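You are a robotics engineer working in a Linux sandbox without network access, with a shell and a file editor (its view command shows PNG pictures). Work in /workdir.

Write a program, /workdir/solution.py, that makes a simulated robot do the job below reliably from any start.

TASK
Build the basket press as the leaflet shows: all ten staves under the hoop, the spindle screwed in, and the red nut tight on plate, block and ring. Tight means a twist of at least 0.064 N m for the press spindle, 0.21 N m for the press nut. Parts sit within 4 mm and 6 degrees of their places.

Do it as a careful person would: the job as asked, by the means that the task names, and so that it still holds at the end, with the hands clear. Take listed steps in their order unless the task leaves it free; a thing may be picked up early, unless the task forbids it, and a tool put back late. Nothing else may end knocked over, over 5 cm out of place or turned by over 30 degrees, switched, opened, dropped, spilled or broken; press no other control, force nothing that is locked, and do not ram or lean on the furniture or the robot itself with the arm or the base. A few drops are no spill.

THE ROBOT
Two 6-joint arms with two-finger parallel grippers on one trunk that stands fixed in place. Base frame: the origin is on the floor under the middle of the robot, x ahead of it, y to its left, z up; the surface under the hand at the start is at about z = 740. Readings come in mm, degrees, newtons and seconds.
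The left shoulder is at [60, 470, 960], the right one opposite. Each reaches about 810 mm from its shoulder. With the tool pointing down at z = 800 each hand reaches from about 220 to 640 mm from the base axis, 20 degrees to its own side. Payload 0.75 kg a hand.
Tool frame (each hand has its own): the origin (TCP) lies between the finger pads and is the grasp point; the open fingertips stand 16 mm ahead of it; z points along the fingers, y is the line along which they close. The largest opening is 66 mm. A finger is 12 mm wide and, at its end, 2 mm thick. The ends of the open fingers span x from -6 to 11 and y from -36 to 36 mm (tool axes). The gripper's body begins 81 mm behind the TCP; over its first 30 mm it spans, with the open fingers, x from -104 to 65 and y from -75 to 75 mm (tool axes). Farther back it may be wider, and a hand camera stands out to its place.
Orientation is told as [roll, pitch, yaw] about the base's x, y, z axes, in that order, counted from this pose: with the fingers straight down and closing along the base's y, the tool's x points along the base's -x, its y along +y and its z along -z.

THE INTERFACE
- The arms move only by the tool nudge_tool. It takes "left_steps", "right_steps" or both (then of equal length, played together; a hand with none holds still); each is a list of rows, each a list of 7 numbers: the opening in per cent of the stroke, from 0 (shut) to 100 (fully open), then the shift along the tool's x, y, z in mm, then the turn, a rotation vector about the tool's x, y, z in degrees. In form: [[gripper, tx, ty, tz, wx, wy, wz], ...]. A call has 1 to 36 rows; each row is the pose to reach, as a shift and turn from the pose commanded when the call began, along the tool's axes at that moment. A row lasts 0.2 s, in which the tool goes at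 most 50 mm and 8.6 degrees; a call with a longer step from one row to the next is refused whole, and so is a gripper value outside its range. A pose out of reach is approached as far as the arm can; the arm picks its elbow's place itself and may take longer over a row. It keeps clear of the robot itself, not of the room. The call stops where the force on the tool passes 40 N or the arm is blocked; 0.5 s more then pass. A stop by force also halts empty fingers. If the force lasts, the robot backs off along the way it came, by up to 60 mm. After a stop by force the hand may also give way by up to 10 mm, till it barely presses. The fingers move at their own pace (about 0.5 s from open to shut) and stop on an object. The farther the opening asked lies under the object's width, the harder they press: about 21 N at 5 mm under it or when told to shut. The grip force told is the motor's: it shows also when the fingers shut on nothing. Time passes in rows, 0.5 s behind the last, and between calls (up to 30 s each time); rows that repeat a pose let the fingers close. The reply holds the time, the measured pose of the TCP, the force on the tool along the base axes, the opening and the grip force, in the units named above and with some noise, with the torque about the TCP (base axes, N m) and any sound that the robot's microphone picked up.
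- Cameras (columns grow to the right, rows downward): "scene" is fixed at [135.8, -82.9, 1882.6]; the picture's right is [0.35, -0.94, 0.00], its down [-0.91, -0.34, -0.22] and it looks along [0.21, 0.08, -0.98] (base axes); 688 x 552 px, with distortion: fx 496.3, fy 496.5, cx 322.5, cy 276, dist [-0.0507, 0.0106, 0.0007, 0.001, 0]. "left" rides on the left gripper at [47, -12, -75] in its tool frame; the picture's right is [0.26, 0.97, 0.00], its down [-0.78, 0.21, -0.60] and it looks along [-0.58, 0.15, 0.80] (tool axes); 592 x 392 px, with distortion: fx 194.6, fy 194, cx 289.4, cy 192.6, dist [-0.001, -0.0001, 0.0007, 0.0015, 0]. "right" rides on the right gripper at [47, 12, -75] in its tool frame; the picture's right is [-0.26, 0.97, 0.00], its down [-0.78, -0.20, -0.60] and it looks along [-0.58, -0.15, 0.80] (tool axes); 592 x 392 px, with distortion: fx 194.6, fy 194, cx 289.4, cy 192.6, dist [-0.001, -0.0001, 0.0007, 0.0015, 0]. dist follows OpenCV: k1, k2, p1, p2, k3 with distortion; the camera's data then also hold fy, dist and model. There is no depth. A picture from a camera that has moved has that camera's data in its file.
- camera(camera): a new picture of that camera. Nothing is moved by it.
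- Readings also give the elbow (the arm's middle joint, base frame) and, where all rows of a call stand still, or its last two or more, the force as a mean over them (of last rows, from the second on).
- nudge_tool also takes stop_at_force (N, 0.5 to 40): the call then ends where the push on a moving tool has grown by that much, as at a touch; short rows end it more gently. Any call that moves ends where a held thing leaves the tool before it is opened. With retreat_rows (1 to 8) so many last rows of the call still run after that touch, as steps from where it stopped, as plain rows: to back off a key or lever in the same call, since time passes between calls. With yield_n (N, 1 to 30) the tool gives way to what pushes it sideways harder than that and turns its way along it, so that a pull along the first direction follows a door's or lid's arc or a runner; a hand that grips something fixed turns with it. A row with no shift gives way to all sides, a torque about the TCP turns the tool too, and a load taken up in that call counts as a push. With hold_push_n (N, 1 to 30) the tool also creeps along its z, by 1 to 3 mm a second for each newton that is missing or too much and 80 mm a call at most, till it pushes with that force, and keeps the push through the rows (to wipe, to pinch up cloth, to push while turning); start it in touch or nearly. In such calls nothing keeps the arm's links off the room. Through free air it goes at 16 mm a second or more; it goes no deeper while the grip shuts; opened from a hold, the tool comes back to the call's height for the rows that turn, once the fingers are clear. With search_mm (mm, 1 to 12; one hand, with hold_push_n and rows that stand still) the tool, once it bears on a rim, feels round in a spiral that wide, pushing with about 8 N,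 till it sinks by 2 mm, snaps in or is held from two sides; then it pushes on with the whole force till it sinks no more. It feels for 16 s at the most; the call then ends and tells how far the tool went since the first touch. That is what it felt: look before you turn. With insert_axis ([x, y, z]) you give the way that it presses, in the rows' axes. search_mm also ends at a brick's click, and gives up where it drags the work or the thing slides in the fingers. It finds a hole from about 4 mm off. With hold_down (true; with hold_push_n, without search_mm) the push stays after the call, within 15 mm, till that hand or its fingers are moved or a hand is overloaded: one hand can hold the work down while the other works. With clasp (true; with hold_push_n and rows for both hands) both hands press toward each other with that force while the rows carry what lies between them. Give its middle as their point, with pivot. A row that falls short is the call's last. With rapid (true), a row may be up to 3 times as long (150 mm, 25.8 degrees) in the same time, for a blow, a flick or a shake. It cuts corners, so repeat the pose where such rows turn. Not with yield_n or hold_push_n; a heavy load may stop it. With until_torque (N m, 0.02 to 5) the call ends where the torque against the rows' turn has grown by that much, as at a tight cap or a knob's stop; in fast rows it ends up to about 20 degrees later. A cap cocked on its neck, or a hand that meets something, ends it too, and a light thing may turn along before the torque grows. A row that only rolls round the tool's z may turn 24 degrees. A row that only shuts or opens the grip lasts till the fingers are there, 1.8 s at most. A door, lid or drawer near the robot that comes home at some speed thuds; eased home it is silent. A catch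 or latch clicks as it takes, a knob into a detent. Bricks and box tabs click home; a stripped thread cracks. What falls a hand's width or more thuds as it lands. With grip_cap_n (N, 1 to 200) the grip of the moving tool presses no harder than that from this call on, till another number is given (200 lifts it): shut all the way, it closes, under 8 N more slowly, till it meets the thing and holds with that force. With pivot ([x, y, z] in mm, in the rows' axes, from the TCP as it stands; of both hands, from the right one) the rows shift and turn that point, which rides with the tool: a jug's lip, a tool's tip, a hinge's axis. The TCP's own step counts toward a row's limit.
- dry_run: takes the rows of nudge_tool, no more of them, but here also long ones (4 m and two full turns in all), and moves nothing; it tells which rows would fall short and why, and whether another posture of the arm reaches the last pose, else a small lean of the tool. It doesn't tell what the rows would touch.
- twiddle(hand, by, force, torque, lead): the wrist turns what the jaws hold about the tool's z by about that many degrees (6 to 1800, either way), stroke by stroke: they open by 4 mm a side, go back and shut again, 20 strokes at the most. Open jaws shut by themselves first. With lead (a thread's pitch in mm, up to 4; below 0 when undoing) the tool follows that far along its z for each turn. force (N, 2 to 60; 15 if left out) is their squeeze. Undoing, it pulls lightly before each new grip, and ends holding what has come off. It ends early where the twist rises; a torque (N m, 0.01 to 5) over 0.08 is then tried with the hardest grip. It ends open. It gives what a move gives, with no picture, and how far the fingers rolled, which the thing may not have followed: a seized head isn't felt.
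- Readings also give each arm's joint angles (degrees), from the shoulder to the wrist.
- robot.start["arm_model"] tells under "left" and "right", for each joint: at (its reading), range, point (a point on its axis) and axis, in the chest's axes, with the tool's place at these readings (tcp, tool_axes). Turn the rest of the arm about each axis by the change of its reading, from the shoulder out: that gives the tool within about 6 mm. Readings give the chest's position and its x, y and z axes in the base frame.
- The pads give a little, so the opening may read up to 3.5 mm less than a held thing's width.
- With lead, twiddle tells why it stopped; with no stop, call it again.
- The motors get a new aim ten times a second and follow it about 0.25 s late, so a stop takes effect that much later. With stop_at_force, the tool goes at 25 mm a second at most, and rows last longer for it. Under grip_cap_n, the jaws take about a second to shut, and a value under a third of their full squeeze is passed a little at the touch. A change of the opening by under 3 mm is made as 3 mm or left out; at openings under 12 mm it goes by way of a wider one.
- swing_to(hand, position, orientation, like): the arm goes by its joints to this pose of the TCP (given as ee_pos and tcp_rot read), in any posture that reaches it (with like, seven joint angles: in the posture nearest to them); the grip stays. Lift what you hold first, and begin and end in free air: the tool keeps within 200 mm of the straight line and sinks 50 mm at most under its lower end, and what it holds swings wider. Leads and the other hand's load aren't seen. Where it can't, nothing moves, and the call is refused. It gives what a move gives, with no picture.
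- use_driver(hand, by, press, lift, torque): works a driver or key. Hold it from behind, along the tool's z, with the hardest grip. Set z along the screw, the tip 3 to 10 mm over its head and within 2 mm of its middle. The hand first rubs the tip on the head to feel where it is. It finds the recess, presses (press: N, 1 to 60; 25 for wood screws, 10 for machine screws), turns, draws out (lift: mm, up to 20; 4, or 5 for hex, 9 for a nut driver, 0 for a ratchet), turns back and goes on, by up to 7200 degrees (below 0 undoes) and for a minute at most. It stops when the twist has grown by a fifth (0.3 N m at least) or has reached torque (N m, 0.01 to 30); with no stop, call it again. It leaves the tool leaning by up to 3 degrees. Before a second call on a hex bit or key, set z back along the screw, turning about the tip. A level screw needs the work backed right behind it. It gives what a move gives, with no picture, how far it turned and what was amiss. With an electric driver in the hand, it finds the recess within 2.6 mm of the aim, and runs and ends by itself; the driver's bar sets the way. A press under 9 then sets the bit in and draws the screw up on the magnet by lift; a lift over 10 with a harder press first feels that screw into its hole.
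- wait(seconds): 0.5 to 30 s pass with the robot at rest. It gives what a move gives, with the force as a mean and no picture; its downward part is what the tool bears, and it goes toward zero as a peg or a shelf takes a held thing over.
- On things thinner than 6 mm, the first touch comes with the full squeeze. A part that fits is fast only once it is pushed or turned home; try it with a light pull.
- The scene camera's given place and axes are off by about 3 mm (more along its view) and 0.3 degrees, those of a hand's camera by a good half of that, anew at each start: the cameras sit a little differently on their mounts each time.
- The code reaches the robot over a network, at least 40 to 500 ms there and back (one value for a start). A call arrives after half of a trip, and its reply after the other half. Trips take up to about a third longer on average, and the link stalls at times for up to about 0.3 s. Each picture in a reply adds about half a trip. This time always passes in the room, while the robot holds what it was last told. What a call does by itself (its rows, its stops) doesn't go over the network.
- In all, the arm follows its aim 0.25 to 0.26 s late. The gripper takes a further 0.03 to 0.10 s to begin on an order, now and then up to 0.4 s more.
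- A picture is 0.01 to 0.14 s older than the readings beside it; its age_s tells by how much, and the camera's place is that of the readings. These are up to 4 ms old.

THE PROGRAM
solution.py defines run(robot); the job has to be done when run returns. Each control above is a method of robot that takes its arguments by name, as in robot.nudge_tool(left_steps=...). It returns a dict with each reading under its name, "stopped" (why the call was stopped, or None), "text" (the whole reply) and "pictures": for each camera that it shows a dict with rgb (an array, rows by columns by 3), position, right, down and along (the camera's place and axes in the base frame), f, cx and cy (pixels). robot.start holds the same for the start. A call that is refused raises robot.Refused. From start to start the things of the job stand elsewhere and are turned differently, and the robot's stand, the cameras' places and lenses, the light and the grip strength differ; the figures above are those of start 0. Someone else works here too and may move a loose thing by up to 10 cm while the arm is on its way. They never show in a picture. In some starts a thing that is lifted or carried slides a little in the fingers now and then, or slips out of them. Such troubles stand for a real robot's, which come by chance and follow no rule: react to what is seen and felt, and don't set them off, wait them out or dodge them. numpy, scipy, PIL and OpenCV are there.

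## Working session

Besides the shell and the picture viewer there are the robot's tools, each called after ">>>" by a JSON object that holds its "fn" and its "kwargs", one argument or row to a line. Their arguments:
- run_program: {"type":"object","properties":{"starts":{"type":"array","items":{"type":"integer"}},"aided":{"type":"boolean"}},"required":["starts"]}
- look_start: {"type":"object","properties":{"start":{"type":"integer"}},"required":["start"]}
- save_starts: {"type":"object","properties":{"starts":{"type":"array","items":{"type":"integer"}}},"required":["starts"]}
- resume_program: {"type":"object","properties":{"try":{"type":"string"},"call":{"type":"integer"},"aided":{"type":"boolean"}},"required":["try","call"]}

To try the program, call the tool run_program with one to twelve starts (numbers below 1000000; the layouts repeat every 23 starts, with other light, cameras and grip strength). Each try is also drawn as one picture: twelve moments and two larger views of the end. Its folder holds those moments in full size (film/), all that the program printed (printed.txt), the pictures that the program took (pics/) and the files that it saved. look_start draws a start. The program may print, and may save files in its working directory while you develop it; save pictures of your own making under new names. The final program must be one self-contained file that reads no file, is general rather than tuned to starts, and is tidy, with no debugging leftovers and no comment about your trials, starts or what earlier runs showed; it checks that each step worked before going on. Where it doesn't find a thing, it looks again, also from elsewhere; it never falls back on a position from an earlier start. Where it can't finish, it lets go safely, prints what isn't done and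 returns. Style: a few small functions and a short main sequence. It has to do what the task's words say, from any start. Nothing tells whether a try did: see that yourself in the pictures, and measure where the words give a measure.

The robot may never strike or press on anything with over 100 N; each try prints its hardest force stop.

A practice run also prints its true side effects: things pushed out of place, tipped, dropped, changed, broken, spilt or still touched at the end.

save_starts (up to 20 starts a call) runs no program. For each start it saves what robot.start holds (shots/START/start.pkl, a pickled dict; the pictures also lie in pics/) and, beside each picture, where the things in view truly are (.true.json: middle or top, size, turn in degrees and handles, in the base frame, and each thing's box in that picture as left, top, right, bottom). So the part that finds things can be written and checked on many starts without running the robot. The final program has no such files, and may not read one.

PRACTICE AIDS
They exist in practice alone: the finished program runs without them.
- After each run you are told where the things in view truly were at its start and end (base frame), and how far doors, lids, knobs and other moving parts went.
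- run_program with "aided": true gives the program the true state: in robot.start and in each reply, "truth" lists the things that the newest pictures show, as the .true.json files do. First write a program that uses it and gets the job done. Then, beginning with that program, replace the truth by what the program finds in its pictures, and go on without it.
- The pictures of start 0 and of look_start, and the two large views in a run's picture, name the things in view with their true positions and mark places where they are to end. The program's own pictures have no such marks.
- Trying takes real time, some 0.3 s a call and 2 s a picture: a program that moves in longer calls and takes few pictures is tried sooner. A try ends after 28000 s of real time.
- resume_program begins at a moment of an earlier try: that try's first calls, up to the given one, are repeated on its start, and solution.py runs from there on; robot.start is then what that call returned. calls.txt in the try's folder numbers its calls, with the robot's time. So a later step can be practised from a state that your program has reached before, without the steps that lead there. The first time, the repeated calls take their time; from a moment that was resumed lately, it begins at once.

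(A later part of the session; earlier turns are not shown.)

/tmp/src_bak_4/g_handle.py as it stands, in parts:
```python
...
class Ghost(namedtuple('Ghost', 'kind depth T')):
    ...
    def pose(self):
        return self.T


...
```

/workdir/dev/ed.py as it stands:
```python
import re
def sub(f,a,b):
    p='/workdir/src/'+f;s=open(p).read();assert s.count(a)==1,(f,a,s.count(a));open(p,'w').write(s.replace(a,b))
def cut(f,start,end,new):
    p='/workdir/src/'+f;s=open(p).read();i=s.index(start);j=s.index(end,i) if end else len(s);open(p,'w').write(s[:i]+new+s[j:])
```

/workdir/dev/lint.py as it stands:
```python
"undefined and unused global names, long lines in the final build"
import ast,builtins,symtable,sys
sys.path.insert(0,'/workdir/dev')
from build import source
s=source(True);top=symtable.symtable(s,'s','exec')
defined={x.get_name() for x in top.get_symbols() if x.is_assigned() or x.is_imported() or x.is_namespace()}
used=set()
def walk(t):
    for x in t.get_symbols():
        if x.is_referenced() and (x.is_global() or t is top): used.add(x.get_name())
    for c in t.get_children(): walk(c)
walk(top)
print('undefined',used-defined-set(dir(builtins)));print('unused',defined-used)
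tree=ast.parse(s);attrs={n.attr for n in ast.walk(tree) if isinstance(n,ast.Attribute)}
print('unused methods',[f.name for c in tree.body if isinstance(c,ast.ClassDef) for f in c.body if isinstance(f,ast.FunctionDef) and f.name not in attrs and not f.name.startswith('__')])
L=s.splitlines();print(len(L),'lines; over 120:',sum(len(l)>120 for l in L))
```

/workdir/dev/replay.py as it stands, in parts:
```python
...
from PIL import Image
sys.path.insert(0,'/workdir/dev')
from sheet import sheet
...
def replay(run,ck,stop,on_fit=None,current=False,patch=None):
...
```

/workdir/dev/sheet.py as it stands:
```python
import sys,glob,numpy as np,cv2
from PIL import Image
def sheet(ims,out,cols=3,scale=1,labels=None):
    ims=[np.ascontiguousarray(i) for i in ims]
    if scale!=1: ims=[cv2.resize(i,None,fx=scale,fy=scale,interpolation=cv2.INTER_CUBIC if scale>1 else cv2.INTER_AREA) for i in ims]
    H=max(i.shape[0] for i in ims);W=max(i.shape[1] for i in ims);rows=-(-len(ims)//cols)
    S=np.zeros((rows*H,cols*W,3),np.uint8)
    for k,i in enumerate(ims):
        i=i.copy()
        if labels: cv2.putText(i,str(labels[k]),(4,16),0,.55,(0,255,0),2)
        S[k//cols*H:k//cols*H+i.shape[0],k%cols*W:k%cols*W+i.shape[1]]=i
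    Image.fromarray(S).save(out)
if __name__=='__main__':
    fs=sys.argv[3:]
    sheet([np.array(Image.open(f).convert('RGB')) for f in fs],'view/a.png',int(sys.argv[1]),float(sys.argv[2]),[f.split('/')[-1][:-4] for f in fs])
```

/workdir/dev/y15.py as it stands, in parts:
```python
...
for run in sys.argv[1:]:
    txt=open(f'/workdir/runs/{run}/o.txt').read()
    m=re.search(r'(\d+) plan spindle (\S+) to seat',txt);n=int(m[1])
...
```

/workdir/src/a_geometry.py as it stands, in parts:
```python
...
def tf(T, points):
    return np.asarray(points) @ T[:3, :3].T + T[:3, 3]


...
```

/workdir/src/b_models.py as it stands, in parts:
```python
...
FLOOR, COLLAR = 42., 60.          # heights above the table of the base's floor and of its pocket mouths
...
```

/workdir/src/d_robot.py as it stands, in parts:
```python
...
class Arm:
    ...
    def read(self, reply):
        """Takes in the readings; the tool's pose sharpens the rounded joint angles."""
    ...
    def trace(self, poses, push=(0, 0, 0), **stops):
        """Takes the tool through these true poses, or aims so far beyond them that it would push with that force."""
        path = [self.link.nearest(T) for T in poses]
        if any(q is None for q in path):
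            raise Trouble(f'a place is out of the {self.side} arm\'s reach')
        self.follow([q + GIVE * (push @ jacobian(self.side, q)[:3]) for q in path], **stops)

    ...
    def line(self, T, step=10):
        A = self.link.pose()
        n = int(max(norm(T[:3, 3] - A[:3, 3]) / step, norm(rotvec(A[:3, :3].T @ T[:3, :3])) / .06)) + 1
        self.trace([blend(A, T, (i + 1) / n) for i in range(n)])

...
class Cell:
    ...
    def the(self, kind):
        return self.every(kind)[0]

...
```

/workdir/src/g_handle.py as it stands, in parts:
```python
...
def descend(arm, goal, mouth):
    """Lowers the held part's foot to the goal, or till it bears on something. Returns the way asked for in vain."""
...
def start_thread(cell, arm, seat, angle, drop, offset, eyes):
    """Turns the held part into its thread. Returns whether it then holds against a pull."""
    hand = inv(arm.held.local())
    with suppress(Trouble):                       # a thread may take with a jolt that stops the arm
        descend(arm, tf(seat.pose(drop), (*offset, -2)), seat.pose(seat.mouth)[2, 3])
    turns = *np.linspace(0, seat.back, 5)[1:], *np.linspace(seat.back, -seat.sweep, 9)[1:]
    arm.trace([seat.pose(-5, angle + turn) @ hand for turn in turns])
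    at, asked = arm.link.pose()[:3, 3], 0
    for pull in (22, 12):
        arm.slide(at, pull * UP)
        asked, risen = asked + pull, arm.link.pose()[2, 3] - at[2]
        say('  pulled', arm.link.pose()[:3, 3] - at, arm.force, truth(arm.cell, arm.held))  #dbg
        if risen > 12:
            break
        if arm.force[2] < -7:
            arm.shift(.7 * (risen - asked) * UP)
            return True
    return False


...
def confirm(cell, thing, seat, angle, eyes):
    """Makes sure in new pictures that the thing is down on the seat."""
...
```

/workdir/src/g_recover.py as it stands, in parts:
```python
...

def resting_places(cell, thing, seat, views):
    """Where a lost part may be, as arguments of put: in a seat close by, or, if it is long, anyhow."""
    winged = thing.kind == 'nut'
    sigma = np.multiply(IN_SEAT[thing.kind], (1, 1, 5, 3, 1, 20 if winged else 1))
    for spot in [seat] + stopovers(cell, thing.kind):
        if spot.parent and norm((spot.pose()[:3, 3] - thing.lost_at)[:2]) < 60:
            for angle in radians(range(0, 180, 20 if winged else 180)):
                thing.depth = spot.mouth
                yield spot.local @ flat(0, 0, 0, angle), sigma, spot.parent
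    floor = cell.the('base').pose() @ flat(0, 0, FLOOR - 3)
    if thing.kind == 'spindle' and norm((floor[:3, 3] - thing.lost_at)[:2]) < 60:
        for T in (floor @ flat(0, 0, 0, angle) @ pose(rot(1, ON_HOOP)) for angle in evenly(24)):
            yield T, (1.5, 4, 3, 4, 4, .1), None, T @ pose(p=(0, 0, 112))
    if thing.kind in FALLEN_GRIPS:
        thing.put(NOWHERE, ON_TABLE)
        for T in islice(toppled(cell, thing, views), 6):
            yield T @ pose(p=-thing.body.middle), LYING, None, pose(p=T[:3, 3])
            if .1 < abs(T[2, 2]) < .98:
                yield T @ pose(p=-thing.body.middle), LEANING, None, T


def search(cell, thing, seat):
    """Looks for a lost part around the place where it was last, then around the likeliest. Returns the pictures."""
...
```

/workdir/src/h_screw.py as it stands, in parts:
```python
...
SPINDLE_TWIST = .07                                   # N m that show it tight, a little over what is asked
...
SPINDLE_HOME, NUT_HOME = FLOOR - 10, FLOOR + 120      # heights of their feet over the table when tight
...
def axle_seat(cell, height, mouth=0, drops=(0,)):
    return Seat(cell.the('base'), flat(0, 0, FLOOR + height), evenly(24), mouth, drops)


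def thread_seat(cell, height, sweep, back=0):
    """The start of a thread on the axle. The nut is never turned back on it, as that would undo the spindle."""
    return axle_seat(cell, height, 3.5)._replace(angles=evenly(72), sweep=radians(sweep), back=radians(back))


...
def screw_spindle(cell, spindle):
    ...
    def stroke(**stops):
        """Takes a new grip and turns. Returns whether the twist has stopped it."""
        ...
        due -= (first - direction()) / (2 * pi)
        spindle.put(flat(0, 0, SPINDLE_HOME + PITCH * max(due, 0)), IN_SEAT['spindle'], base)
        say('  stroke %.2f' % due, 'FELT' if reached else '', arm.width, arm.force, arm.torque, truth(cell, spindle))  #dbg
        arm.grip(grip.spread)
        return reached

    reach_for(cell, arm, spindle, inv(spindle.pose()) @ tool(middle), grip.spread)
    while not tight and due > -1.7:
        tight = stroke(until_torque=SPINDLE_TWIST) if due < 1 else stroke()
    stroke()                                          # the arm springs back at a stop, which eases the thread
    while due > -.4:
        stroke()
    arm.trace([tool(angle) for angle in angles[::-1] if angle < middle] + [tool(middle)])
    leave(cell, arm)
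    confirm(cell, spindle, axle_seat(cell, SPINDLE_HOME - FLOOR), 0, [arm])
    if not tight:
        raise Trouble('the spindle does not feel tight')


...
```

```bash
cd /workdir && cat src/d_robot.py
```

```text
# ---------------------------------------------------------------- the robot

OPEN, EMPTY = 66., 1.2            # the widest opening, and one that holds nothing
GIVE = radians([.85, .4, .35, .75, .5, 0]) / 1000     # how far the joints yield to one N mm
STRETCH = 604.                    # the longest way from shoulder to wrist at which the elbow stays bent


class Trouble(Exception):
    """A step did not go as planned."""


def sag(side, q):
    """How far each joint hangs off its command, and the half width of its friction band around that."""
    middle = radians(gravity_load(side, q) * [0, .79, .52, 4.3, 3.3, 8])
    return middle, radians([.16, .27, .38, .18, .3, .18]) + [0, .5 * abs(middle[1]), 0, 0, 0, 0]


def within_reach(side, T):
    """The tool pose, drawn toward the shoulder as far as it takes to keep the elbow from snapping through."""
    out = tf(T, (0, 0, -HAND_LENGTH)) - SHOULDER[side]
    return shifted(T, min(STRETCH - norm(out), 0) * unit(out))


class Arm:
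    """Commands one arm so that its soft joints come to rest at the readings that are wanted."""

    def __init__(self, cell, side):
        self.cell, self.side, self.held, self.opening = cell, side, None, OPEN
        start = cell.robot.start
        self.link = Linkage(cell.belief, side, np.zeros(6))
        self.read(start)
        self.mount = inv(self.told(start)) @ camera_pose(start['pictures'][side])
        self.camera = Frame(cell.belief)
        self.camera.put(self.mount, (1, 1, 1.5, .12, .12, .12), self.link)
        self.guess_aim()

    @property
    def q(self):
        return self.link.q

    def told(self, reply):
        turn = Rotation.from_euler('xyz', reply[self.side + '_tcp_rot'], degrees=True)
        return pose(turn.as_matrix() @ DOWNWARD, reply[self.side + '_ee_pos'])

    def read(self, reply):
        """Takes in the readings; the tool's pose sharpens the rounded joint angles."""
        q = radians(np.delete(reply[self.side + '_joint angles'], 2)) * JOINT_SIGN[self.side]
        T, F = self.told(reply), fk(self.side, q)
        weight = np.r_[[1 / 130] * 3, 1, 1, 1]
        A, miss = jacobian(self.side, q) * weight[:, None], np.r_[T[:3, 3] - F[:3, 3], rotvec(T[:3, :3] @ F[:3, :3].T)]
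        self.link.note(q + np.linalg.solve(A.T @ A + np.eye(6), A.T @ (miss * weight)))
        self.width, self.force = reply[self.side + '_gripper_width'], np.array(reply[self.side + '_contact_force'])
        self.torque = reply[self.side + '_wrist_torque']  #dbg

    def guess_aim(self):
        self.aim, self.play = self.q - sag(self.side, self.q)[0], np.zeros(6)

    def send(self, poses, **stops):
        """Commands these poses in turn."""
        poses = [within_reach(self.side, T) for T in poses]
        for i in range(0, len(poses), 36):
            rows = [inv(fk(self.side, self.aim)) @ T for T in poses[i:i + 36]]
            rows = [[self.opening / OPEN * 100, *T[:3, 3].tolist(), *np.degrees(rotvec(T[:3, :3])).round(5).tolist()]
                    for T in rows]
            reply = self.cell.nudge(self.side, rows, **stops)
            self.aim = ik(self.side, poses[i + len(rows) - 1])
            if reply['stopped'] or 'out of reach' in reply['text']:
                self.guess_aim()
            if self.held and self.width < EMPTY:
                raise Trouble(f'the {self.held.kind} slipped from the fingers')
            if reply['stopped']:
                raise Trouble(reply['stopped'])

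    def grip(self, opening):
        self.opening = min(opening, OPEN)
        self.send([fk(self.side, self.aim)] * 3)

    def shift(self, by):
        """Shifts the command alone, to take back a push."""
        if norm(by) > 2:
            self.send([shifted(fk(self.side, self.aim), by)])

    def follow(self, path, **stops):
        """Passes these joint readings, each joint led by its friction in the way that it moves."""
        before, play, poses = self.q, self.play, [fk(self.side, self.aim)]
        for last, q in zip([before, *path], path):
            middle, band = sag(self.side, q)
            play = np.clip(play + 10 * (q - last), -band, band)
            A, B = poses[-1], fk(self.side, q - middle + play)
            n = int(max(norm(B[:3, 3] - A[:3, 3]) / 45, norm(rotvec(A[:3, :3].T @ B[:3, :3])) / .14)) + 1
            poses += [blend(A, B, (i + 1) / n) for i in range(n)]
        self.send(poses[1:], **stops)
        self.play = np.where(abs(self.q - before) > .008, play, np.clip(self.aim + middle - self.q, -band, band))

    def trace(self, poses, push=(0, 0, 0), **stops):
        """Takes the tool through these true poses, or aims so far beyond them that it would push with that force."""
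        path = [self.link.nearest(T) for T in poses]
        if any(q is None for q in path):
            raise Trouble(f'a place is out of the {self.side} arm\'s reach')
        self.follow([q + GIVE * (push @ jacobian(self.side, q)[:3]) for q in path], **stops)

    def wring(self, poses, **stops):
        """Traces the poses, and returns whether a twist against them has stopped that."""
        try:
            self.trace(poses, **stops)
        except Trouble as stop:
            if 'torque grew' in str(stop):
                return True
            raise
        return False

    def line(self, T, step=10):
        A = self.link.pose()
        n = int(max(norm(T[:3, 3] - A[:3, 3]) / step, norm(rotvec(A[:3, :3].T @ T[:3, :3])) / .06)) + 1
        self.trace([blend(A, T, (i + 1) / n) for i in range(n)])

    def slide(self, point, shift):
        """Moves a point that rides with the hand by a small shift, without turning the command."""
        before, aim, play, rng = self.q, self.aim, self.play, np.random.default_rng(0)
        effect = jacobian(self.side, before, point)[:3]
        cause, band = np.linalg.inv(jacobian(self.side, aim))[:, :3], sag(self.side, before)[1]
        poses, gone = [fk(self.side, aim)], np.zeros(3)
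        for move in np.linspace(gone, shift, int(norm(shift) / 3) + 3)[1:]:
            best = want = move - gone
            for spread in (6, 3, 1.5, .7, .3, .1):
                shifts = np.r_[[best, 0 * best], best + rng.normal(size=(300, 3)) * spread]
                led = shifts @ cause.T + play
                result = (led - np.clip(led, -band, band)) @ effect.T
                i = ((((result - want) * [1, 1, .4]) ** 2).sum(1) + .002 * ((shifts - want) ** 2).sum(1)).argmin()
                best = shifts[i]
            gone, play = gone + result[i], np.clip(led[i], -band, band)
            poses.append(shifted(poses[-1], best))
        self.send(poses[1:])
        moved, led = self.q - before, self.aim - aim
        self.play = np.where((abs(moved) > .0015) & (moved * led > 0), np.sign(moved) * band,
                             np.clip(self.play + led - moved, -band, band))

    def settle(self, point, goal, tolerance=.5):
        """Brings a point, given in the tool's frame, to the goal, going by the readings."""
        for _ in range(3):
            at = tf(self.link.pose(), point)
            if norm((goal - at) * [1, 1, .4]) > tolerance:
                self.slide(at, goal - at)


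class Cell:
    """The robot, the things on its table, and what is known about them."""

    def __init__(self, robot):
        self.robot, self.belief, self.things, self.fitted, self.fences = robot, Belief(), [], [], []
        self.arms = [Arm(self, side) for side in SHOULDER]
        self.overhead = Frame(self.belief)
        self.overhead.put(camera_pose(robot.start['pictures']['scene']), (2.5, 2.5, 5, .25, .25, .25))
        self.work, self.failed_grips, self.rng = None, [], np.random.default_rng(0)
        for kind in ('base', 'leaflet', 'rack', 'hoop', 'plate', 'nut', 'holder', 'block', 'ring'):
            self.add(kind)
        for slot in SLOTS:
            self.add('stave', self.the('rack'), slot, 18)
        self.add('spindle', self.the('holder'), flat(0, 0, 6), 34)

    def other(self, arm):
        return self.arms[arm is self.arms[0]]

    def add(self, kind, parent=None, local=NOWHERE, depth=0.):
        """A new thing: far away until it is found, or in its place in a parent."""
        thing = Thing(self.belief, kind)
        thing.put(local, np.multiply(IN_SEAT[kind], .5), parent)
        thing.depth = depth
        self.things.append(thing)

    def every(self, kind):
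        return [thing for thing in self.things if thing.kind == kind]

    def the(self, kind):
        return self.every(kind)[0]

    def kit(self, thing):
        return [thing] + [t for t in self.things if t.parent is thing]

    def standing(self):
        return [t for t in self.things if not isinstance(t.parent, Linkage)]

    def landmarks(self):
        return [t for t in self.standing() if t.kind != 'leaflet']

    def nudge(self, side, rows, **stops):
        try:
            reply = self.robot.nudge_tool(**{side + '_steps': rows}, **stops)
        except self.robot.Refused as refusal:
            raise Trouble(f'a move was refused: {refusal}') from refusal
        for arm in self.arms:
            arm.read(reply)
        return reply

    def view(self, arm=None, picture=None):
        """A new picture from that arm's camera, or from the scene camera."""
        if picture is None:
            name = arm.side if arm else 'scene'
            picture = self.robot.camera(camera=name)['pictures'][name]
            q = ik(arm.side, camera_pose(picture) @ inv(arm.mount)) if arm else None
            if q is not None and abs(q - arm.q).max() < .1:
                arm.link.note(q)
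        stances = {each.link: (each.q, each.width) for each in self.arms}
        return View(picture, arm.camera if arm else self.overhead, self.things, stances)
```

```bash
cd /workdir && export OMP_NUM_THREADS=1 OPENBLAS_NUM_THREADS=1 && cp -r src /tmp/src_bak_16 && python3 - <<'E'
import sys
sys.path.insert(0,'dev')
from ed import *
sub('h_screw.py', """        tight = stroke(until_torque=SPINDLE_TWIST) if due < 1 else stroke()
    stroke() """, """        tight = stroke(until_torque=SPINDLE_TWIST) if due < 1 else stroke()
    home = tight and due < .5                         # a twist that rises sooner may come from a crossed thread
    stroke() """)
sub('h_screw.py', """    confirm(cell, spindle, axle_seat(cell, SPINDLE_HOME - FLOOR), 0, [arm])
""", """    if not home:
        confirm(cell, spindle, axle_seat(cell, SPINDLE_HOME - FLOOR), 0, [arm])
""")
sub('g_handle.py', """    with suppress(Trouble):                       # a thread may take with a jolt that stops the arm
        descend(arm, tf(seat.pose(drop), (*offset, -2)), seat.pose(seat.mouth)[2, 3])
    turns = *np.linspace(0, seat.back, 5)[1:], *np.linspace(seat.back, -seat.sweep, 9)[1:]
    arm.trace([seat.pose(-5, angle + turn) @ hand for turn in turns])
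""", """    turns = *np.linspace(0, seat.back, 5)[1:], *np.linspace(seat.back, -seat.sweep, 9)[1:]
    with suppress(Trouble):                       # a thread may take with a jolt that stops the arm
        descend(arm, tf(seat.pose(drop), (*offset, -2)), seat.pose(seat.mouth)[2, 3])
        arm.trace([seat.pose(-5, angle + turn) @ hand for turn in turns])
    arm.line(seat.pose(-5, angle - seat.sweep) @ hand)
""")
sub('g_recover.py', """(1, 1, 5, 3, 1, 20 if winged else 1))""", """(1, 1, 30, 3, 1, 20) if winged else (1, 1, 5, 3, 1, 1))""")
E
python3 dev/lint.py; grep -n "TROUBLE\|searched\|STEP\|Trouble" runs/067_start153/o.txt | tail -30; ls runs/067_start153 | tail -20; grep -n "pulled\|TROUBLE" runs/067_start*/o.txt | cut -c1-220 | head -70
```

```text
undefined set()
unused {'run'}
unused methods []
2458 lines; over 120: 0
1:   0 STEP finding the parts t=0 cpu=1
36:  45 STEP ['the first five staves'] t=212 cpu=90
189: 234 TROUBLE the stave is not in its place t=598 cpu=156
236: 290 TROUBLE neither hand can bring the stave to its place t=735 cpu=190
278: 342 STEP ['the other five staves'] t=866 cpu=220
688: 840 STEP ['the hoop'] t=1798 cpu=361
720: 886 STEP ['centring the hoop'] t=1886 cpu=376
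721: 886 STEP ['starting the spindle'] t=1886 cpu=376
751: 931 STEP ['screwing the spindle in'] t=1988 cpu=391
781:1022 STEP ['the plate'] t=2224 cpu=403
825:1071 STEP ['the block'] t=2314 cpu=421
857:1111 STEP ['the ring'] t=2387 cpu=433
867:1127 TROUBLE stopped in row 3 (right hand): the held thing left the tool; the commanded pose is now the measured one t=2426 cpu=439
875:1147   searched -1.00 None [5000.    0.  745.] [0. 0. 1.] TRUE [ 536. -331.  745.] yaw -17 tilt 0 (mine [4464.  331.    0.])
908:1199 STEP ['starting the nut'] t=2618 cpu=475
931:1228 TROUBLE stopped in row 3 (right hand): the force on the tool passed its limit at 40 N (the readings are from after the stop); the commanded pose is now the measured one t=2677 cpu=485
940:1250   searched 0.54 base [544.5 -69.3 927.7] [-0. -0.  1.] TRUE [545. -65. 926.] yaw -58 tilt 0 (mine [-0.5 -4.3  1.7])
945:1293 TROUBLE not found: nut t=2897 cpu=521
953:1312   searched 0.51 base [544.5 -69.2 927.6] [-0.  0.  1.] TRUE [545. -65. 926.] yaw -58 tilt 0 (mine [-0.5 -4.2  1.6])
959:1358 TROUBLE not found: nut t=3118 cpu=555
967:1377   searched 0.55 base [544.3 -69.4 927. ] [0. 0. 1.] TRUE [545. -65. 926.] yaw -58 tilt 0 (mine [-0.7 -4.4  1. ])
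969:1378 STEP ['tightening the nut'] t=3201 cpu=571
1025:1517 STEP ['the last look'] t=3441 cpu=593
1029:1522 STEP [] t=3463 cpu=596
ck0931.pkl
ck1022.pkl
ck1071.pkl
ck1111.pkl
ck1127.pkl
ck1199.pkl
ck1228.pkl
ck1293.pkl
ck1358.pkl
ck1378.pkl
ck1517.pkl
ck1522.pkl
film
film.png
log.pkl
o.txt
pics
printed.txt
solution.py
start.pkl
runs/067_start146/o.txt:531: 683   pulled [-1.8 -0.3  1.4] [  6.3   5.2 -20. ] TRUE [545. -65. 854.] yaw -132 tilt 0 (mine [3.2 7.2 2.9])
runs/067_start146/o.txt:700: 945   pulled [-3.9 -0.7  2.2] [  0.9  -0.3 -15.5] TRUE [545. -65. 926.] yaw -53 tilt 0 (mine [2.9 7.5 0.3])
runs/067_start147/o.txt:483: 578   pulled [-3.1 -1.4  2.8] [  8.1   5.5 -18.4] TRUE [545.  35. 854.] yaw -148 tilt 0 (mine [-8.9 -1.2  4.6])
runs/067_start147/o.txt:654: 842   pulled [-0.5  0.6  0.6] [  4.8  -7.  -16.1] TRUE [545.  35. 926.] yaw -136 tilt 0 (mine [-3.7 -2.7 -0.7])
runs/067_start148/o.txt:186: 224 TROUBLE the stave slipped from the fingers t=492 cpu=106
runs/067_start148/o.txt:458: 570   pulled [-2.3  2.9  6. ] [  1.   -1.9 -17.8] TRUE [545. 135. 854.] yaw 24 tilt 0 (mine [ 2.4 12.4  7.5])
runs/067_start148/o.txt:504: 681 TROUBLE the plate slipped from the fingers t=1511 cpu=318
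runs/067_start148/o.txt:666: 918 TROUBLE the ring slipped from the fingers t=2040 cpu=444
runs/067_start148/o.txt:716:1005 TROUBLE the nut is not where it was t=2260 cpu=473
runs/067_start148/o.txt:747:1082   pulled [-2.4  2.2  3.2] [ 10.1  -7.5 -18.7] TRUE [545. 135. 926.] yaw -102 tilt 0 (mine [ 3.8 10.8  2.1])
runs/067_start149/o.txt:565: 736   pulled [-2.5 -0.3  3. ] [  4.7   2.4 -15.9] TRUE [545. -65. 854.] yaw -135 tilt 0 (mine [-3.1 -2.8  3.7])
runs/067_start149/o.txt:730:1001   pulled [-5.6 -2.1  4.3] [  2.1   1.1 -16.9] TRUE [545. -65. 926.] yaw -52 tilt 0 (mine [-4.5 -3.7  2.6])
runs/067_start150/o.txt:502: 632   pulled [-3.7 -0.9  4.2] [  5.4   2.6 -18.6] TRUE [545. -15. 854.] yaw 4 tilt 0 (mine [ 4.8 -2.2  5.9])
runs/067_start150/o.txt:672: 896   pulled [-1.   2.4  2.2] [ 10.1 -11.2 -17.3] TRUE [545. -15. 926.] yaw 8 tilt 0 (mine [ 8.5 -0.4  1.7])
runs/067_start151/o.txt:501: 593   pulled [-0.4 -0.5  0.7] [ 12.6   9.3 -15.6] TRUE [545.  35. 854.] yaw 143 tilt 0 (mine [-4.   3.1  2.9])
runs/067_start151/o.txt:663: 852   pulled [-2.4  4.4  4.5] [ 11.3 -11.2 -17.9] TRUE [545.  35. 926.] yaw -173 tilt 0 (mine [-8.   5.5  2.1])
runs/067_start152/o.txt:521: 652   pulled [-1.4  2.2  2.5] [  3.4  -4.2 -15.2] TRUE [545.  35. 854.] yaw -139 tilt 0 (mine [-2.4  0.2  2.7])
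runs/067_start152/o.txt:687: 912 TROUBLE the nut slipped from the fingers t=1849 cpu=253
runs/067_start152/o.txt:726:1001   pulled [-0.8  0.4  0.8] [  2.1  -4.1 -16.6] TRUE [545.  35. 926.] yaw 22 tilt 0 (mine [-1.2 -0.6 -0.5])
runs/067_start153/o.txt:189: 234 TROUBLE the stave is not in its place t=598 cpu=156
runs/067_start153/o.txt:236: 290 TROUBLE neither hand can bring the stave to its place t=735 cpu=190
runs/067_start153/o.txt:746: 926   pulled [-2.  -0.3  2. ] [  4.1   1.2 -16.5] TRUE [545. -65. 854.] yaw -100 tilt 0 (mine [-1.8 -5.7  3.7])
runs/067_start153/o.txt:867:1127 TROUBLE stopped in row 3 (right hand): the held thing left the tool; the commanded pose is now the measured one t=2426 cpu=439
runs/067_start153/o.txt:931:1228 TROUBLE stopped in row 3 (right hand): the force on the tool passed its limit at 40 N (the readings are from after the stop); the commanded pose is now the measured one t=2677 cpu=485
runs/067_start153/o.txt:945:1293 TROUBLE not found: nut t=2897 cpu=521
runs/067_start153/o.txt:959:1358 TROUBLE not found: nut t=3118 cpu=555
runs/067_start154/o.txt:544: 716 TROUBLE the spindle has shifted in the fingers t=1513 cpu=274
runs/067_start154/o.txt:612: 810   pulled [-1.8 -0.6  1.4] [ 15.6   9.7 -13.9] TRUE [595. -15. 854.] yaw 0 tilt 0 (mine [ 1.  -1.9  1.7])
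runs/067_start154/o.txt:655: 962 TROUBLE the spindle is not in its place t=2057 cpu=303
runs/067_start154/o.txt:669: 997 TROUBLE the spindle is not in its place t=2120 cpu=311
runs/067_start154/o.txt:701:1118 TROUBLE the spindle is not in its place t=2374 cpu=321
runs/067_start154/o.txt:861:1389   pulled [-0.4  0.   0.8] [ 11.6 -12.4 -13.9] TRUE [595. -15. 926.] yaw 7 tilt 0 (mine [ 5.3 -6.4 -0.1])
runs/067_start155/o.txt:425: 514   pulled [-1.9  4.7  7.7] [  1.1  -1.2 -15.7] TRUE [545.  85. 854.] yaw 10 tilt 0 (mine [0.1 1.8 8.5])
runs/067_start155/o.txt:663: 865   pulled [-2.1  4.9  4.2] [ -0.1  -0.5 -14.7] TRUE [545.  85. 926.] yaw -139 tilt 0 (mine [1.3 1.1 3. ])
runs/067_start156/o.txt:490: 607   pulled [-0.9  1.7  2. ] [  2.9  -4.5 -12.5] TRUE [545.  35. 854.] yaw 5 tilt 0 (mine [-8.1 -5.4  2.6])
runs/067_start156/o.txt:664: 878   pulled [-0.8  1.6  1.8] [ -1.   -0.9 -10.8] TRUE [545.  35. 926.] yaw -162 tilt 0 (mine [-7.4 -4.8  1.6])
runs/067_start166/o.txt:556: 720   pulled [-2.3 -2.8  8.2] [ 2.5  1.7 -3. ] TRUE [593. -17. 863.] yaw -27 tilt 1 (mine [-5.   0.1  3.3])
runs/067_start166/o.txt:557: 721   pulled [-3.1 -3.8 13.1] [ 0.3  0.  -4.2] TRUE [591. -19. 867.] yaw -27 tilt 1 (mine [-4.4  0.4  4.3])
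runs/067_start166/o.txt:564: 733   pulled [-0.1 -4.  19.8] [-1.5 -1.6 -2.4] TRUE [592. -17. 875.] yaw -27 tilt 1 (mine [-2.4 -0.1  3.5])
runs/067_start166/o.txt:577: 753   pulled [-2.5 -0.4  1.8] [ 12.5   6.2 -17.9] TRUE [595. -15. 854.] yaw -50 tilt 0 (mine [-6.2 -0.6  6.1])
runs/067_start166/o.txt:803:1114   pulled [-1.4 -0.6  1.2] [ 15.8  12.1 -17.8] TRUE [595. -15. 926.] yaw 93 tilt 0 (mine [-3.8 -0.   0.6])
```

```bash
cd /workdir && export OMP_NUM_THREADS=1 OPENBLAS_NUM_THREADS=1 && sed -n 925,970p runs/067_start153/o.txt | cut -c1-200 && cat > dev/y38.py <<'E'
import sys
sys.path.insert(0,'/workdir/dev')
from replay import *
for ck,stop in ((1228,1252),(1293,1314),(1358,1379)):
    try:
        ns,cell=replay('067_start153',ck,stop,current=True)
    except Exception as e:
        import traceback;traceback.print_exc()
E
timeout 550 python3 dev/y38.py 2>&1 | grep -v "^ *[0-9]* *\(fit\|view\)" | cut -c1-220 | tail -40
```

```text
1220   align [-0.8  0.7 -2.2  0.3  0.4 -0.3] TRUE [543. -66. 934.] yaw -54 tilt 1 (mine [ 0.5 -3.2  0. ])
1224   down [0.7 1.  7.8] 3.6 [1.  0.4 0.3]
1225   down [0.6 0.9 3.3] 0.6 [-2.6 -2.6 -1.7]
1226   down [1.9 1.5 1.5] 3.1 [-1.4 -1.2 -0.6]
1227   down [ 1.6  1.3 -0.2] 3.9 [-4.4 -4.3  0.6]
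1228   REPLY nudge_tool stopped in row 3 (right hand): the force on the tool passed its limit at 40 N (the readings are from after the stop); the commanded pose is now the measured one []
1228 TROUBLE stopped in row 3 (right hand): the force on the tool passed its limit at 40 N (the readings are from after the stop); the commanded pose is now the measured one t=2677 cpu=485
1229   leave right [ 0.  0. 36.]
1237     fit base 19 0.39* 0.38 0.42 l1237:0.43/509
1240     fit base 19 0.47* 0.49 0.50 l1240:0.51/344
1242     fit base 19 0.48* 0.48 0.42 l1242:0.43/702
1245     fit base 19 0.55* 0.52 r1245:0.53/250
1247     fit base 19 0.64* 0.65 r1247:0.66/444
1249     fit base 19 0.51* 0.53 0.54 r1249:0.55/747
1250     guess nut 0.54* 0.55 0.52 0.48 0.48 0.45 0.47 0.47 0.47
1250   searched 0.54 base [544.5 -69.3 927.7] [-0. -0.  1.] TRUE [545. -65. 926.] yaw -58 tilt 0 (mine [-0.5 -4.3  1.7])
1269   find nut [(0.32, [694.0, -206.0]), (0.29, [694.0, -206.0]), (0.15, [642.0, -98.0]), (-0.08, [642.0, -98.0]), (0.2, [660.0, -40.0]), (0.22, [660.0, -40.0]), (0.25, [558.0, 30.0]), (0.18, [558.0,
1271     fit nut 1 0.33* 0.12 0.26 r1271:0.30/33
1291   find nut [(0.02, [628.0, -246.0]), (-0.04, [628.0, -246.0]), (0.15, [658.0, -40.0]), (0.17, [658.0, -40.0]), (0.3, [698.0, -212.0]), (0.27, [698.0, -212.0]), (0.24, [808.0, -602.0]), (0.29, [80
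1293     fit nut 1 0.31* 0.28 0.18 r1293:0.21/34
1293 TROUBLE not found: nut t=2897 cpu=521
1298     fit base 19 0.51* 0.52 0.53 l1298:0.53/559
1300     fit base 19 0.46* 0.54 0.54* l1300:0.55/676
1303     fit base 19 0.58* 0.51 l1303:0.52/329
1307     fit base 19 0.66* 0.66 r1307:0.67/320
1309     fit base 19 0.61* 0.61 r1309:0.62/455
1311     fit base 19 0.60* 0.60 r1311:0.61/563
1312     guess nut 0.51* 0.52 0.50 0.44 0.53 0.51 0.50 0.55 0.48
1312   searched 0.51 base [544.5 -69.2 927.6] [-0.  0.  1.] TRUE [545. -65. 926.] yaw -58 tilt 0 (mine [-0.5 -4.2  1.6])
1331   find nut [(0.38, [642.0, -96.0]), (0.3, [642.0, -96.0]), (0.2, [656.0, -28.0]), (0.21, [656.0, -28.0]), (0.06, [632.0, -120.0]), (-0.0, [632.0, -120.0]), (0.11, [676.0, -108.0]), (0.07, [676.0,
1333     fit nut 1 0.15* 0.14 0.29* r1333:0.42/12
1336     fit nut 1 0.22* 0.29 0.29 r1336:0.42/12
1356   find nut [(0.28, [884.0, -418.0]), (0.25, [884.0, -418.0]), (0.36, [698.0, -216.0]), (0.26, [698.0, -216.0]), (0.19, [658.0, -40.0]), (0.2, [658.0, -40.0]), (0.03, [628.0, -246.0]), (-0.06, [62
1358     fit nut 1 0.26* 0.26 0.34 r1358:0.40/30
1358 TROUBLE not found: nut t=3118 cpu=555
1363     fit base 19 0.39* 0.44 0.51* l1363:0.51/563
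1366     fit base 19 0.49* 0.50 0.52 l1366:0.52/315
1369     fit base 19 0.49* 0.49 0.44 l1369:0.44/813
1372     fit base 19 0.61* 0.63 r1372:0.64/257
1374     fit base 19 0.59* 0.62 r1374:0.62/449
1376     fit base 19 0.56* 0.56 r1376:0.57/692
1377     guess nut 0.50* 0.55* 0.53 0.47 0.49 0.50 0.47 0.52 0.48
1377   searched 0.55 base [544.3 -69.4 927. ] [0. 0. 1.] TRUE [545. -65. 926.] yaw -58 tilt 0 (mine [-0.7 -4.4  1. ])
1378 PEEK starting (845.0, 27.0) nut (926.0, -58.0)
1378 STEP ['tightening the nut'] t=3201 cpu=571
1378 crank right [39.6 35. ] t=3201 cpu=573
DIVERGED at 1251 camera nudge_tool
Trouble with starting the nut: 'scene'.
DIVERGED at 1379 nudge_tool camera
```

```bash
cd /workdir && export OMP_NUM_THREADS=1 OPENBLAS_NUM_THREADS=1 && cat > dev/y38.py <<'E'
import sys
sys.path.insert(0,'/workdir/dev')
from replay import *
def patch(ns):
    ns['say']=lambda *a:print(*a)
for ck,stop in ((1228,1252),(1293,1314),(1358,1379)):
    try:
        ns,cell=replay('067_start153',ck,stop,current=True,patch=patch)
    except Exception as e:
        import traceback;traceback.print_exc()
E
timeout 550 python3 dev/y38.py 2>&1 | grep  "guess\|searched\|DIV\|fit base" | cut -c1-220 | tail -40; grep -n "^def guess" -A32 src/c_vision.py; grep -n "^SEEN" src/*.py
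```

```text
    fit base 19 0.39* 0.38 0.42 l1237:0.43/509
    fit base 19 0.47* 0.49 0.50 l1240:0.51/344
    fit base 19 0.48* 0.48 0.42 l1242:0.43/702
    fit base 19 0.55* 0.52 r1245:0.53/250
    fit base 19 0.64* 0.65 r1247:0.66/444
    fit base 19 0.51* 0.53 0.54 r1249:0.55/747
    guess nut 0.52* 0.54 0.58* 0.49 0.50 0.50 0.49 0.47 0.48
  searched 0.58 base [544.5 -69.4 926.3] [0. 0. 1.] TRUE [545. -65. 926.] yaw -58 tilt 0 (mine [-0.5 -4.4  0.3])
DIVERGED at 1251 camera nudge_tool
    fit base 19 0.51* 0.52 0.53 l1298:0.53/559
    fit base 19 0.46* 0.54 0.54* l1300:0.55/676
    fit base 19 0.58* 0.51 l1303:0.52/329
    fit base 19 0.66* 0.66 r1307:0.67/320
    fit base 19 0.61* 0.61 r1309:0.62/455
    fit base 19 0.60* 0.60 r1311:0.61/563
    guess nut 0.55* 0.54 0.49 0.45 0.50 0.50 0.50 0.51 0.55
  searched 0.55 base [544.5 -69.4 926.1] [-0. -0.  1.] TRUE [545. -65. 926.] yaw -58 tilt 0 (mine [-0.5 -4.4  0.1])
    fit base 19 0.39* 0.44 0.51* l1363:0.51/563
    fit base 19 0.49* 0.50 0.52 l1366:0.52/315
    fit base 19 0.49* 0.49 0.44 l1369:0.44/813
    fit base 19 0.61* 0.63 r1372:0.64/257
    fit base 19 0.59* 0.62 r1374:0.62/449
    fit base 19 0.56* 0.56 r1376:0.57/692
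    guess nut 0.55* 0.52 0.54 0.51 0.44 0.50 0.50 0.50 0.53
  searched 0.55 base [544.6 -69.2 924.8] [-0. -0.  1.] TRUE [545. -65. 926.] yaw -58 tilt 0 (mine [-0.4 -4.2 -1.2])
DIVERGED at 1379 nudge_tool camera
361:def guess(views, thing, places, enough=.72):
362-    """Tries the thing at each place (the arguments of put) and leaves it at the first of those that fit best.
363-
364-    Returns the share of its edges found there.
365-    """
366-    belief, best = thing.belief, (-1, (NOWHERE, ON_TABLE), thing.belief.x, thing.belief.P)
367-    x, P = best[2:]
368-    tried = []  #dbg
369-    for place in places:
370-        belief.x, belief.P = x, P
371-        thing.put(*place)
372-        share = fit_all(views, [thing])
373-        tried.append('%.2f' % share + '*' * int(share > best[0] + .05))  #dbg
374-        if share > best[0] + .05:
375-            best = share, place, belief.x, belief.P
376-        if share > enough:
377-            break
378-    thing.put(*best[1])
379-    belief.x, belief.P = best[2:]
380-    say('    guess', thing.kind, *tried)  #dbg
381-    return best[0]
src/c_vision.py:4:SEEN = .45                        # the share of a thing's edges that proves it to be there
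```

```bash
cd /workdir && grep -h "searched" runs/0[456]*/o.txt | grep -v " None " | cut -c1-170 | awk '{ $1=""; print }' | sort | head -70; echo; grep -h -B1 "searched" runs/0[456]*/o.txt | grep -A1 "guess \(nut\|ring\|block\|plate\|hoop\)" | cut -c1-170 | head -90
```

```text
 searched 0.26 rack [573.2 204.2 799.2] [-0. 0. 1.] TRUE [560. 182. 785.] yaw -88 tilt 61 (mine [13.2 22.2 14.2])
 searched 0.29 rack [572.9 204.3 799.2] [-0. 0. 1.] TRUE [560. 182. 785.] yaw -88 tilt 61 (mine [12.9 22.3 14.2])
 searched 0.30 base [ 547.6 -161.6 854.6] [ 0. -0. 1.] TRUE [ 568. -148. 843.] yaw -93 tilt 24 (mine [-20.4 -13.6 11.6])
 searched 0.31 base [ 547.5 -160.2 854.5] [ 0. -0. 1.] TRUE [ 568. -148. 843.] yaw -93 tilt 24 (mine [-20.5 -12.2 11.5])
 searched 0.31 rack [485.9 176.3 798.5] [-0. -0.1 1. ] TRUE [564. 118. 759.] yaw -64 tilt 84 (mine [-78.1 58.3 39.5])
 searched 0.31 rack [613.8 278.9 800.2] [ 0. -0. 1.] TRUE [589. 317. 800.] yaw -60 tilt 0 (mine [ 24.8 -38.1 0.2])
 searched 0.33 base [ 547.4 -161.3 854.6] [ 0. -0. 1.] TRUE [ 568. -148. 843.] yaw -93 tilt 24 (mine [-20.6 -13.3 11.6])
 searched 0.33 base [ 547.6 -160.4 854.5] [ 0. -0. 1.] TRUE [ 568. -148. 843.] yaw -93 tilt 24 (mine [-20.4 -12.4 11.5])
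 searched 0.34 rack [614. 279.4 800.1] [ 0. -0. 1.] TRUE [589. 317. 800.] yaw -60 tilt 0 (mine [ 25. -37.6 0.1])
 searched 0.35 base [ 547.6 -161.2 854.6] [ 0. -0. 1.] TRUE [ 568. -148. 843.] yaw -93 tilt 24 (mine [-20.4 -13.2 11.6])
 searched 0.36 base [ 547.5 -160.9 854.5] [ 0. -0. 1.] TRUE [ 568. -148. 843.] yaw -93 tilt 24 (mine [-20.5 -12.9 11.5])
 searched 0.36 base [ 547.6 -161.4 854.6] [ 0. -0. 1.] TRUE [ 568. -148. 843.] yaw -93 tilt 24 (mine [-20.4 -13.4 11.6])
 searched 0.38 base [ 547.5 -160.8 854.5] [ 0. -0. 1.] TRUE [ 568. -148. 843.] yaw -93 tilt 24 (mine [-20.5 -12.8 11.5])
 searched 0.43 base [485.3 80.6 832.6] [ 0. -0. 1.] TRUE [499. 119. 832.] yaw 54 tilt 1 (mine [-13.7 -38.4 0.6])
 searched 0.51 base [544.5 -69.2 927.6] [-0. 0. 1.] TRUE [545. -65. 926.] yaw -58 tilt 0 (mine [-0.5 -4.2 1.6])
 searched 0.53 holder [ 449.9 -336.4 818.9] [0. 0. 1.]
 searched 0.54 base [544.5 -69.3 927.7] [-0. -0. 1.] TRUE [545. -65. 926.] yaw -58 tilt 0 (mine [-0.5 -4.3 1.7])
 searched 0.55 base [544.3 -69.4 927. ] [0. 0. 1.] TRUE [545. -65. 926.] yaw -58 tilt 0 (mine [-0.7 -4.4 1. ])
 searched 0.55 holder [ 472.2 -313.9 818.6] [-0. -0. 1.]
 searched 0.56 holder [ 449.6 -336.3 818.9] [0. 0. 1.]
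 searched 0.58 base [542.2 36.7 926.7] [ 0. -0. 1.] TRUE [545. 35. 926.] yaw 86 tilt 0 (mine [-2.8 1.7 0.7])
 searched 0.59 base [547.1 36.8 927.1] [-0. 0. 1.]
 searched 0.59 holder [ 472.2 -313.9 818.3] [-0. -0. 1.]
 searched 0.63 base [538.2 38. 854.3] [0. 0. 1.]
 searched 0.73 base [534.5 34.5 875.7] [-0. -0. 1.]
 searched 0.74 base [553.3 -15.5 926.6] [-0. 0. 1.]
 searched 0.79 rack [468.9 275. 799.4] [0. 0. 1.] TRUE [473. 273. 800.] yaw -113 tilt 1 (mine [-4.1 2. -0.6])
 searched 0.81 base [544.2 29.3 854.5] [-0. 0. 1.]
 searched 0.81 rack [605.5 287.5 800.2] [ 0. -0. 1.] TRUE [603. 289. 800.] yaw 122 tilt 180 (mine [ 2.5 -1.5 0.2])
 searched 0.85 rack [564.1 354.1 800.1] [0. 0. 1.] TRUE [559. 356. 800.] yaw -61 tilt 0 (mine [ 5.1 -1.9 0.1])

 910     guess hoop
 910   searched -1.00 None [5000.     0.   749.5] [0. 0. 1.] TRUE [ 441. -384.  749.] yaw -131 tilt 180 (mine [4559.   384.     0.5])
--
 978     guess hoop
 978   searched -1.00 None [5000.    -0.3  749.5] [-0.  0.  1.] TRUE [ 441. -384.  749.] yaw -131 tilt 180 (mine [4559.   383.7    0.5])
--
1045     guess hoop
1045   searched -1.00 None [5000.     0.1  749.5] [ 0. -0.  1.] TRUE [ 441. -384.  749.] yaw -131 tilt 180 (mine [4559.   384.1    0.5])
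--
1110     guess hoop
1110   searched -1.00 None [5000.     0.   749.5] [0. 0. 1.] TRUE [ 441. -384.  749.] yaw -131 tilt 180 (mine [4559.   384.     0.5])
--
1178     guess hoop
1178   searched -1.00 None [5000.     0.   749.5] [0. 0. 1.] TRUE [ 441. -384.  749.] yaw -131 tilt 180 (mine [4559.   384.     0.5])
--
 874     guess nut 0.46* 0.49 0.45 0.49 0.47 0.50 0.47 0.59* 0.50
 874   searched 0.59 base [547.1  36.8 927.1] [-0.  0.  1.] 
--
 538     guess hoop
 538   searched -1.00 None [5000.     0.   749.5] [0. 0. 1.] 
--
 977     guess nut 0.58* 0.59 0.61 0.60 0.59 0.58 0.74*
 977   searched 0.74 base [553.3 -15.5 926.6] [-0.  0.  1.] 
--
 544     guess hoop 0.73*
 544   searched 0.73 base [534.5  34.5 875.7] [-0. -0.  1.] 
--
 782     guess ring
 782   searched -1.00 None [5000.    0.  745.] [-0.  0.  1.] TRUE [ 300. -290.  790.] yaw 78 tilt 2 (mine [4700.  290.  -45.])
--
 945     guess block
 945   searched -1.00 None [5000.    0.  751.] [ 0. -0.  1.] 
--
 559     guess hoop
 559   searched -1.00 None [5000.     0.   749.5] [0. 0. 1.] 
--
 931     guess ring
 931   searched -1.00 None [5000.   -0.  745.] [0. 0. 1.] 
--
1023     guess ring
1023   searched -1.00 None [5000.    0.  745.] [ 0. -0.  1.] 
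--
 722     guess plate
 722   searched -1.00 None [5000.    0.  784.] [0. 0. 1.] 
--
 703     guess plate
 703   searched -1.00 None [5000.    0.  784.] [0. 0. 1.] 
--
 911     guess ring
 911   searched -1.00 None [5000.    0.  745.] [0. 0. 1.] 
--
1010     guess nut
1010   searched -1.00 None [5000.    0.  753.] [0. 0. 1.] 
--
1111     guess ring
1111   searched -1.00 None [5000.    0.  745.] [0. 0. 1.] 
--
1010     guess nut
1010   searched -1.00 None [5000.    0.  753.] [0. 0. 1.] 
--
  79     guess hoop
  79   searched -1.00 None [5000.     0.   749.5] [-0. -0.  1.] TRUE [ 239. -319.  749.] yaw 35 tilt 0 (mine [4761.   319.     0.5])
--
 171     guess nut
 171   searched -1.00 None [5000.    0.  753.] [0. 0. 1.] TRUE [316. 149. 754.] yaw -159 tilt 180 (mine [4684. -149.   -1.])
--
  85     guess hoop
  85   searched -1.00 None [5000.     0.   749.5] [0. 0. 1.] TRUE [297. -14. 749.] yaw 95 tilt 0 (mine [4703.    14.     0.5])
--
  80     guess hoop
  80   searched -1.00 None [5000.     0.   749.5] [0. 0. 1.] TRUE [ 380. -110.  749.] yaw 84 tilt 180 (mine [4620.   110.     0.5])
--
  87     guess hoop
  87   searched -1.00 None [5000.     0.   749.5] [0. 0. 1.] TRUE [366. 174. 763.] yaw 59 tilt 11 (mine [4634.  -174.   -13.5])
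--
  82     guess hoop
  82   searched -1.00 None [5000.    -0.3  749.5] [-0.  0.  1.] TRUE [ 293. -255.  749.] yaw 64 tilt 0 (mine [4707.   254.7    0.5])
--
  80     guess hoop
  80   searched -1.00 None [5000.    -0.1  749.5] [0. 0. 1.] TRUE [ 271. -180.  749.] yaw -88 tilt 0 (mine [4729.   179.9    0.5])
--
  88     guess hoop
  88   searched -1.00 None [5000.    -0.1  749.5] [0. 0. 1.] TRUE [ 322. -186.  808.] yaw 4 tilt 90 (mine [4678.   185.9  -58.5])
--
  80     guess hoop
  80   searched -1.00 None [5000.    -0.   749.5] [-0. -0.  1.] TRUE [ 239. -272.  749.] yaw -90 tilt 0 (mine [4761.   272.     0.5])
--
  88     guess hoop
  88   searched -1.00 None [5000.     0.   749.5] [0. 0. 1.] TRUE [321. 245. 809.] yaw 31 tilt 90 (mine [4679.  -245.   -59.5])
--
```

```bash
cd /workdir && export OMP_NUM_THREADS=1 OPENBLAS_NUM_THREADS=1 && cat > dev/y39.py <<'E'
import sys,re
sys.path.insert(0,'/workdir/dev')
from replay import *
run=sys.argv[1]
txt=open(f'/workdir/runs/{run}/o.txt').read()
ck=int(re.search(r"(\d+) STEP \['the ring'\]",txt).group(1));stop=int(re.search(r"(\d+) STEP \['starting the nut'\]",txt).group(1))
def patch(ns):
    ns['say']=lambda *a:print(run,*a) if 'guess' in str(a[0]) and a[1]=='nut' else None
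    sight=ns['sight']
    def hooked(cell,eyes,anchor,without=None):
        r=sight(cell,eyes,anchor,without)
        if without is not None and without.kind=='ring' and anchor is cell.the('base'):
            nut=cell.the('nut');seat=ns['thread_seat'](cell,132.5,46);nut.lost_at=seat.pose()[:3,3]
            ns['guess'](r[0],nut,ns['resting_places'](cell,nut,seat,r[0]))
            raise Stop
        return r
    ns['sight']=hooked
replay(run,ck,stop+1,patch=patch,current=True)
E
nproc; for s in 146 147 149 150 151 155 156 166; do timeout 500 python3 dev/y39.py 067_start$s 2>&1 | cut -c1-200 & done; wait
```

```text
1
067_start155     guess nut 0.44* 0.54* 0.41 0.45 0.40 0.44 0.42 0.44 0.39
067_start156     guess nut 0.42* 0.39 0.39 0.37 0.45 0.40 0.32 0.43 0.38
067_start151     guess nut 0.43* 0.37 0.44 0.43 0.35 0.39 0.43 0.37 0.39
067_start150     guess nut 0.40* 0.42 0.45 0.44 0.46* 0.43 0.40 0.38 0.42
067_start166     guess nut 0.39* 0.35 0.35 0.35 0.41 0.41 0.28 0.36 0.37
067_start147     guess nut 0.46* 0.43 0.43 0.41 0.45 0.38 0.43 0.41 0.43
067_start149     guess nut 0.32* 0.40* 0.27 0.36 0.33 0.36 0.33 0.38 0.37
067_start146     guess nut 0.34* 0.30 0.33 0.36 0.32 0.42* 0.28 0.27 0.36
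```

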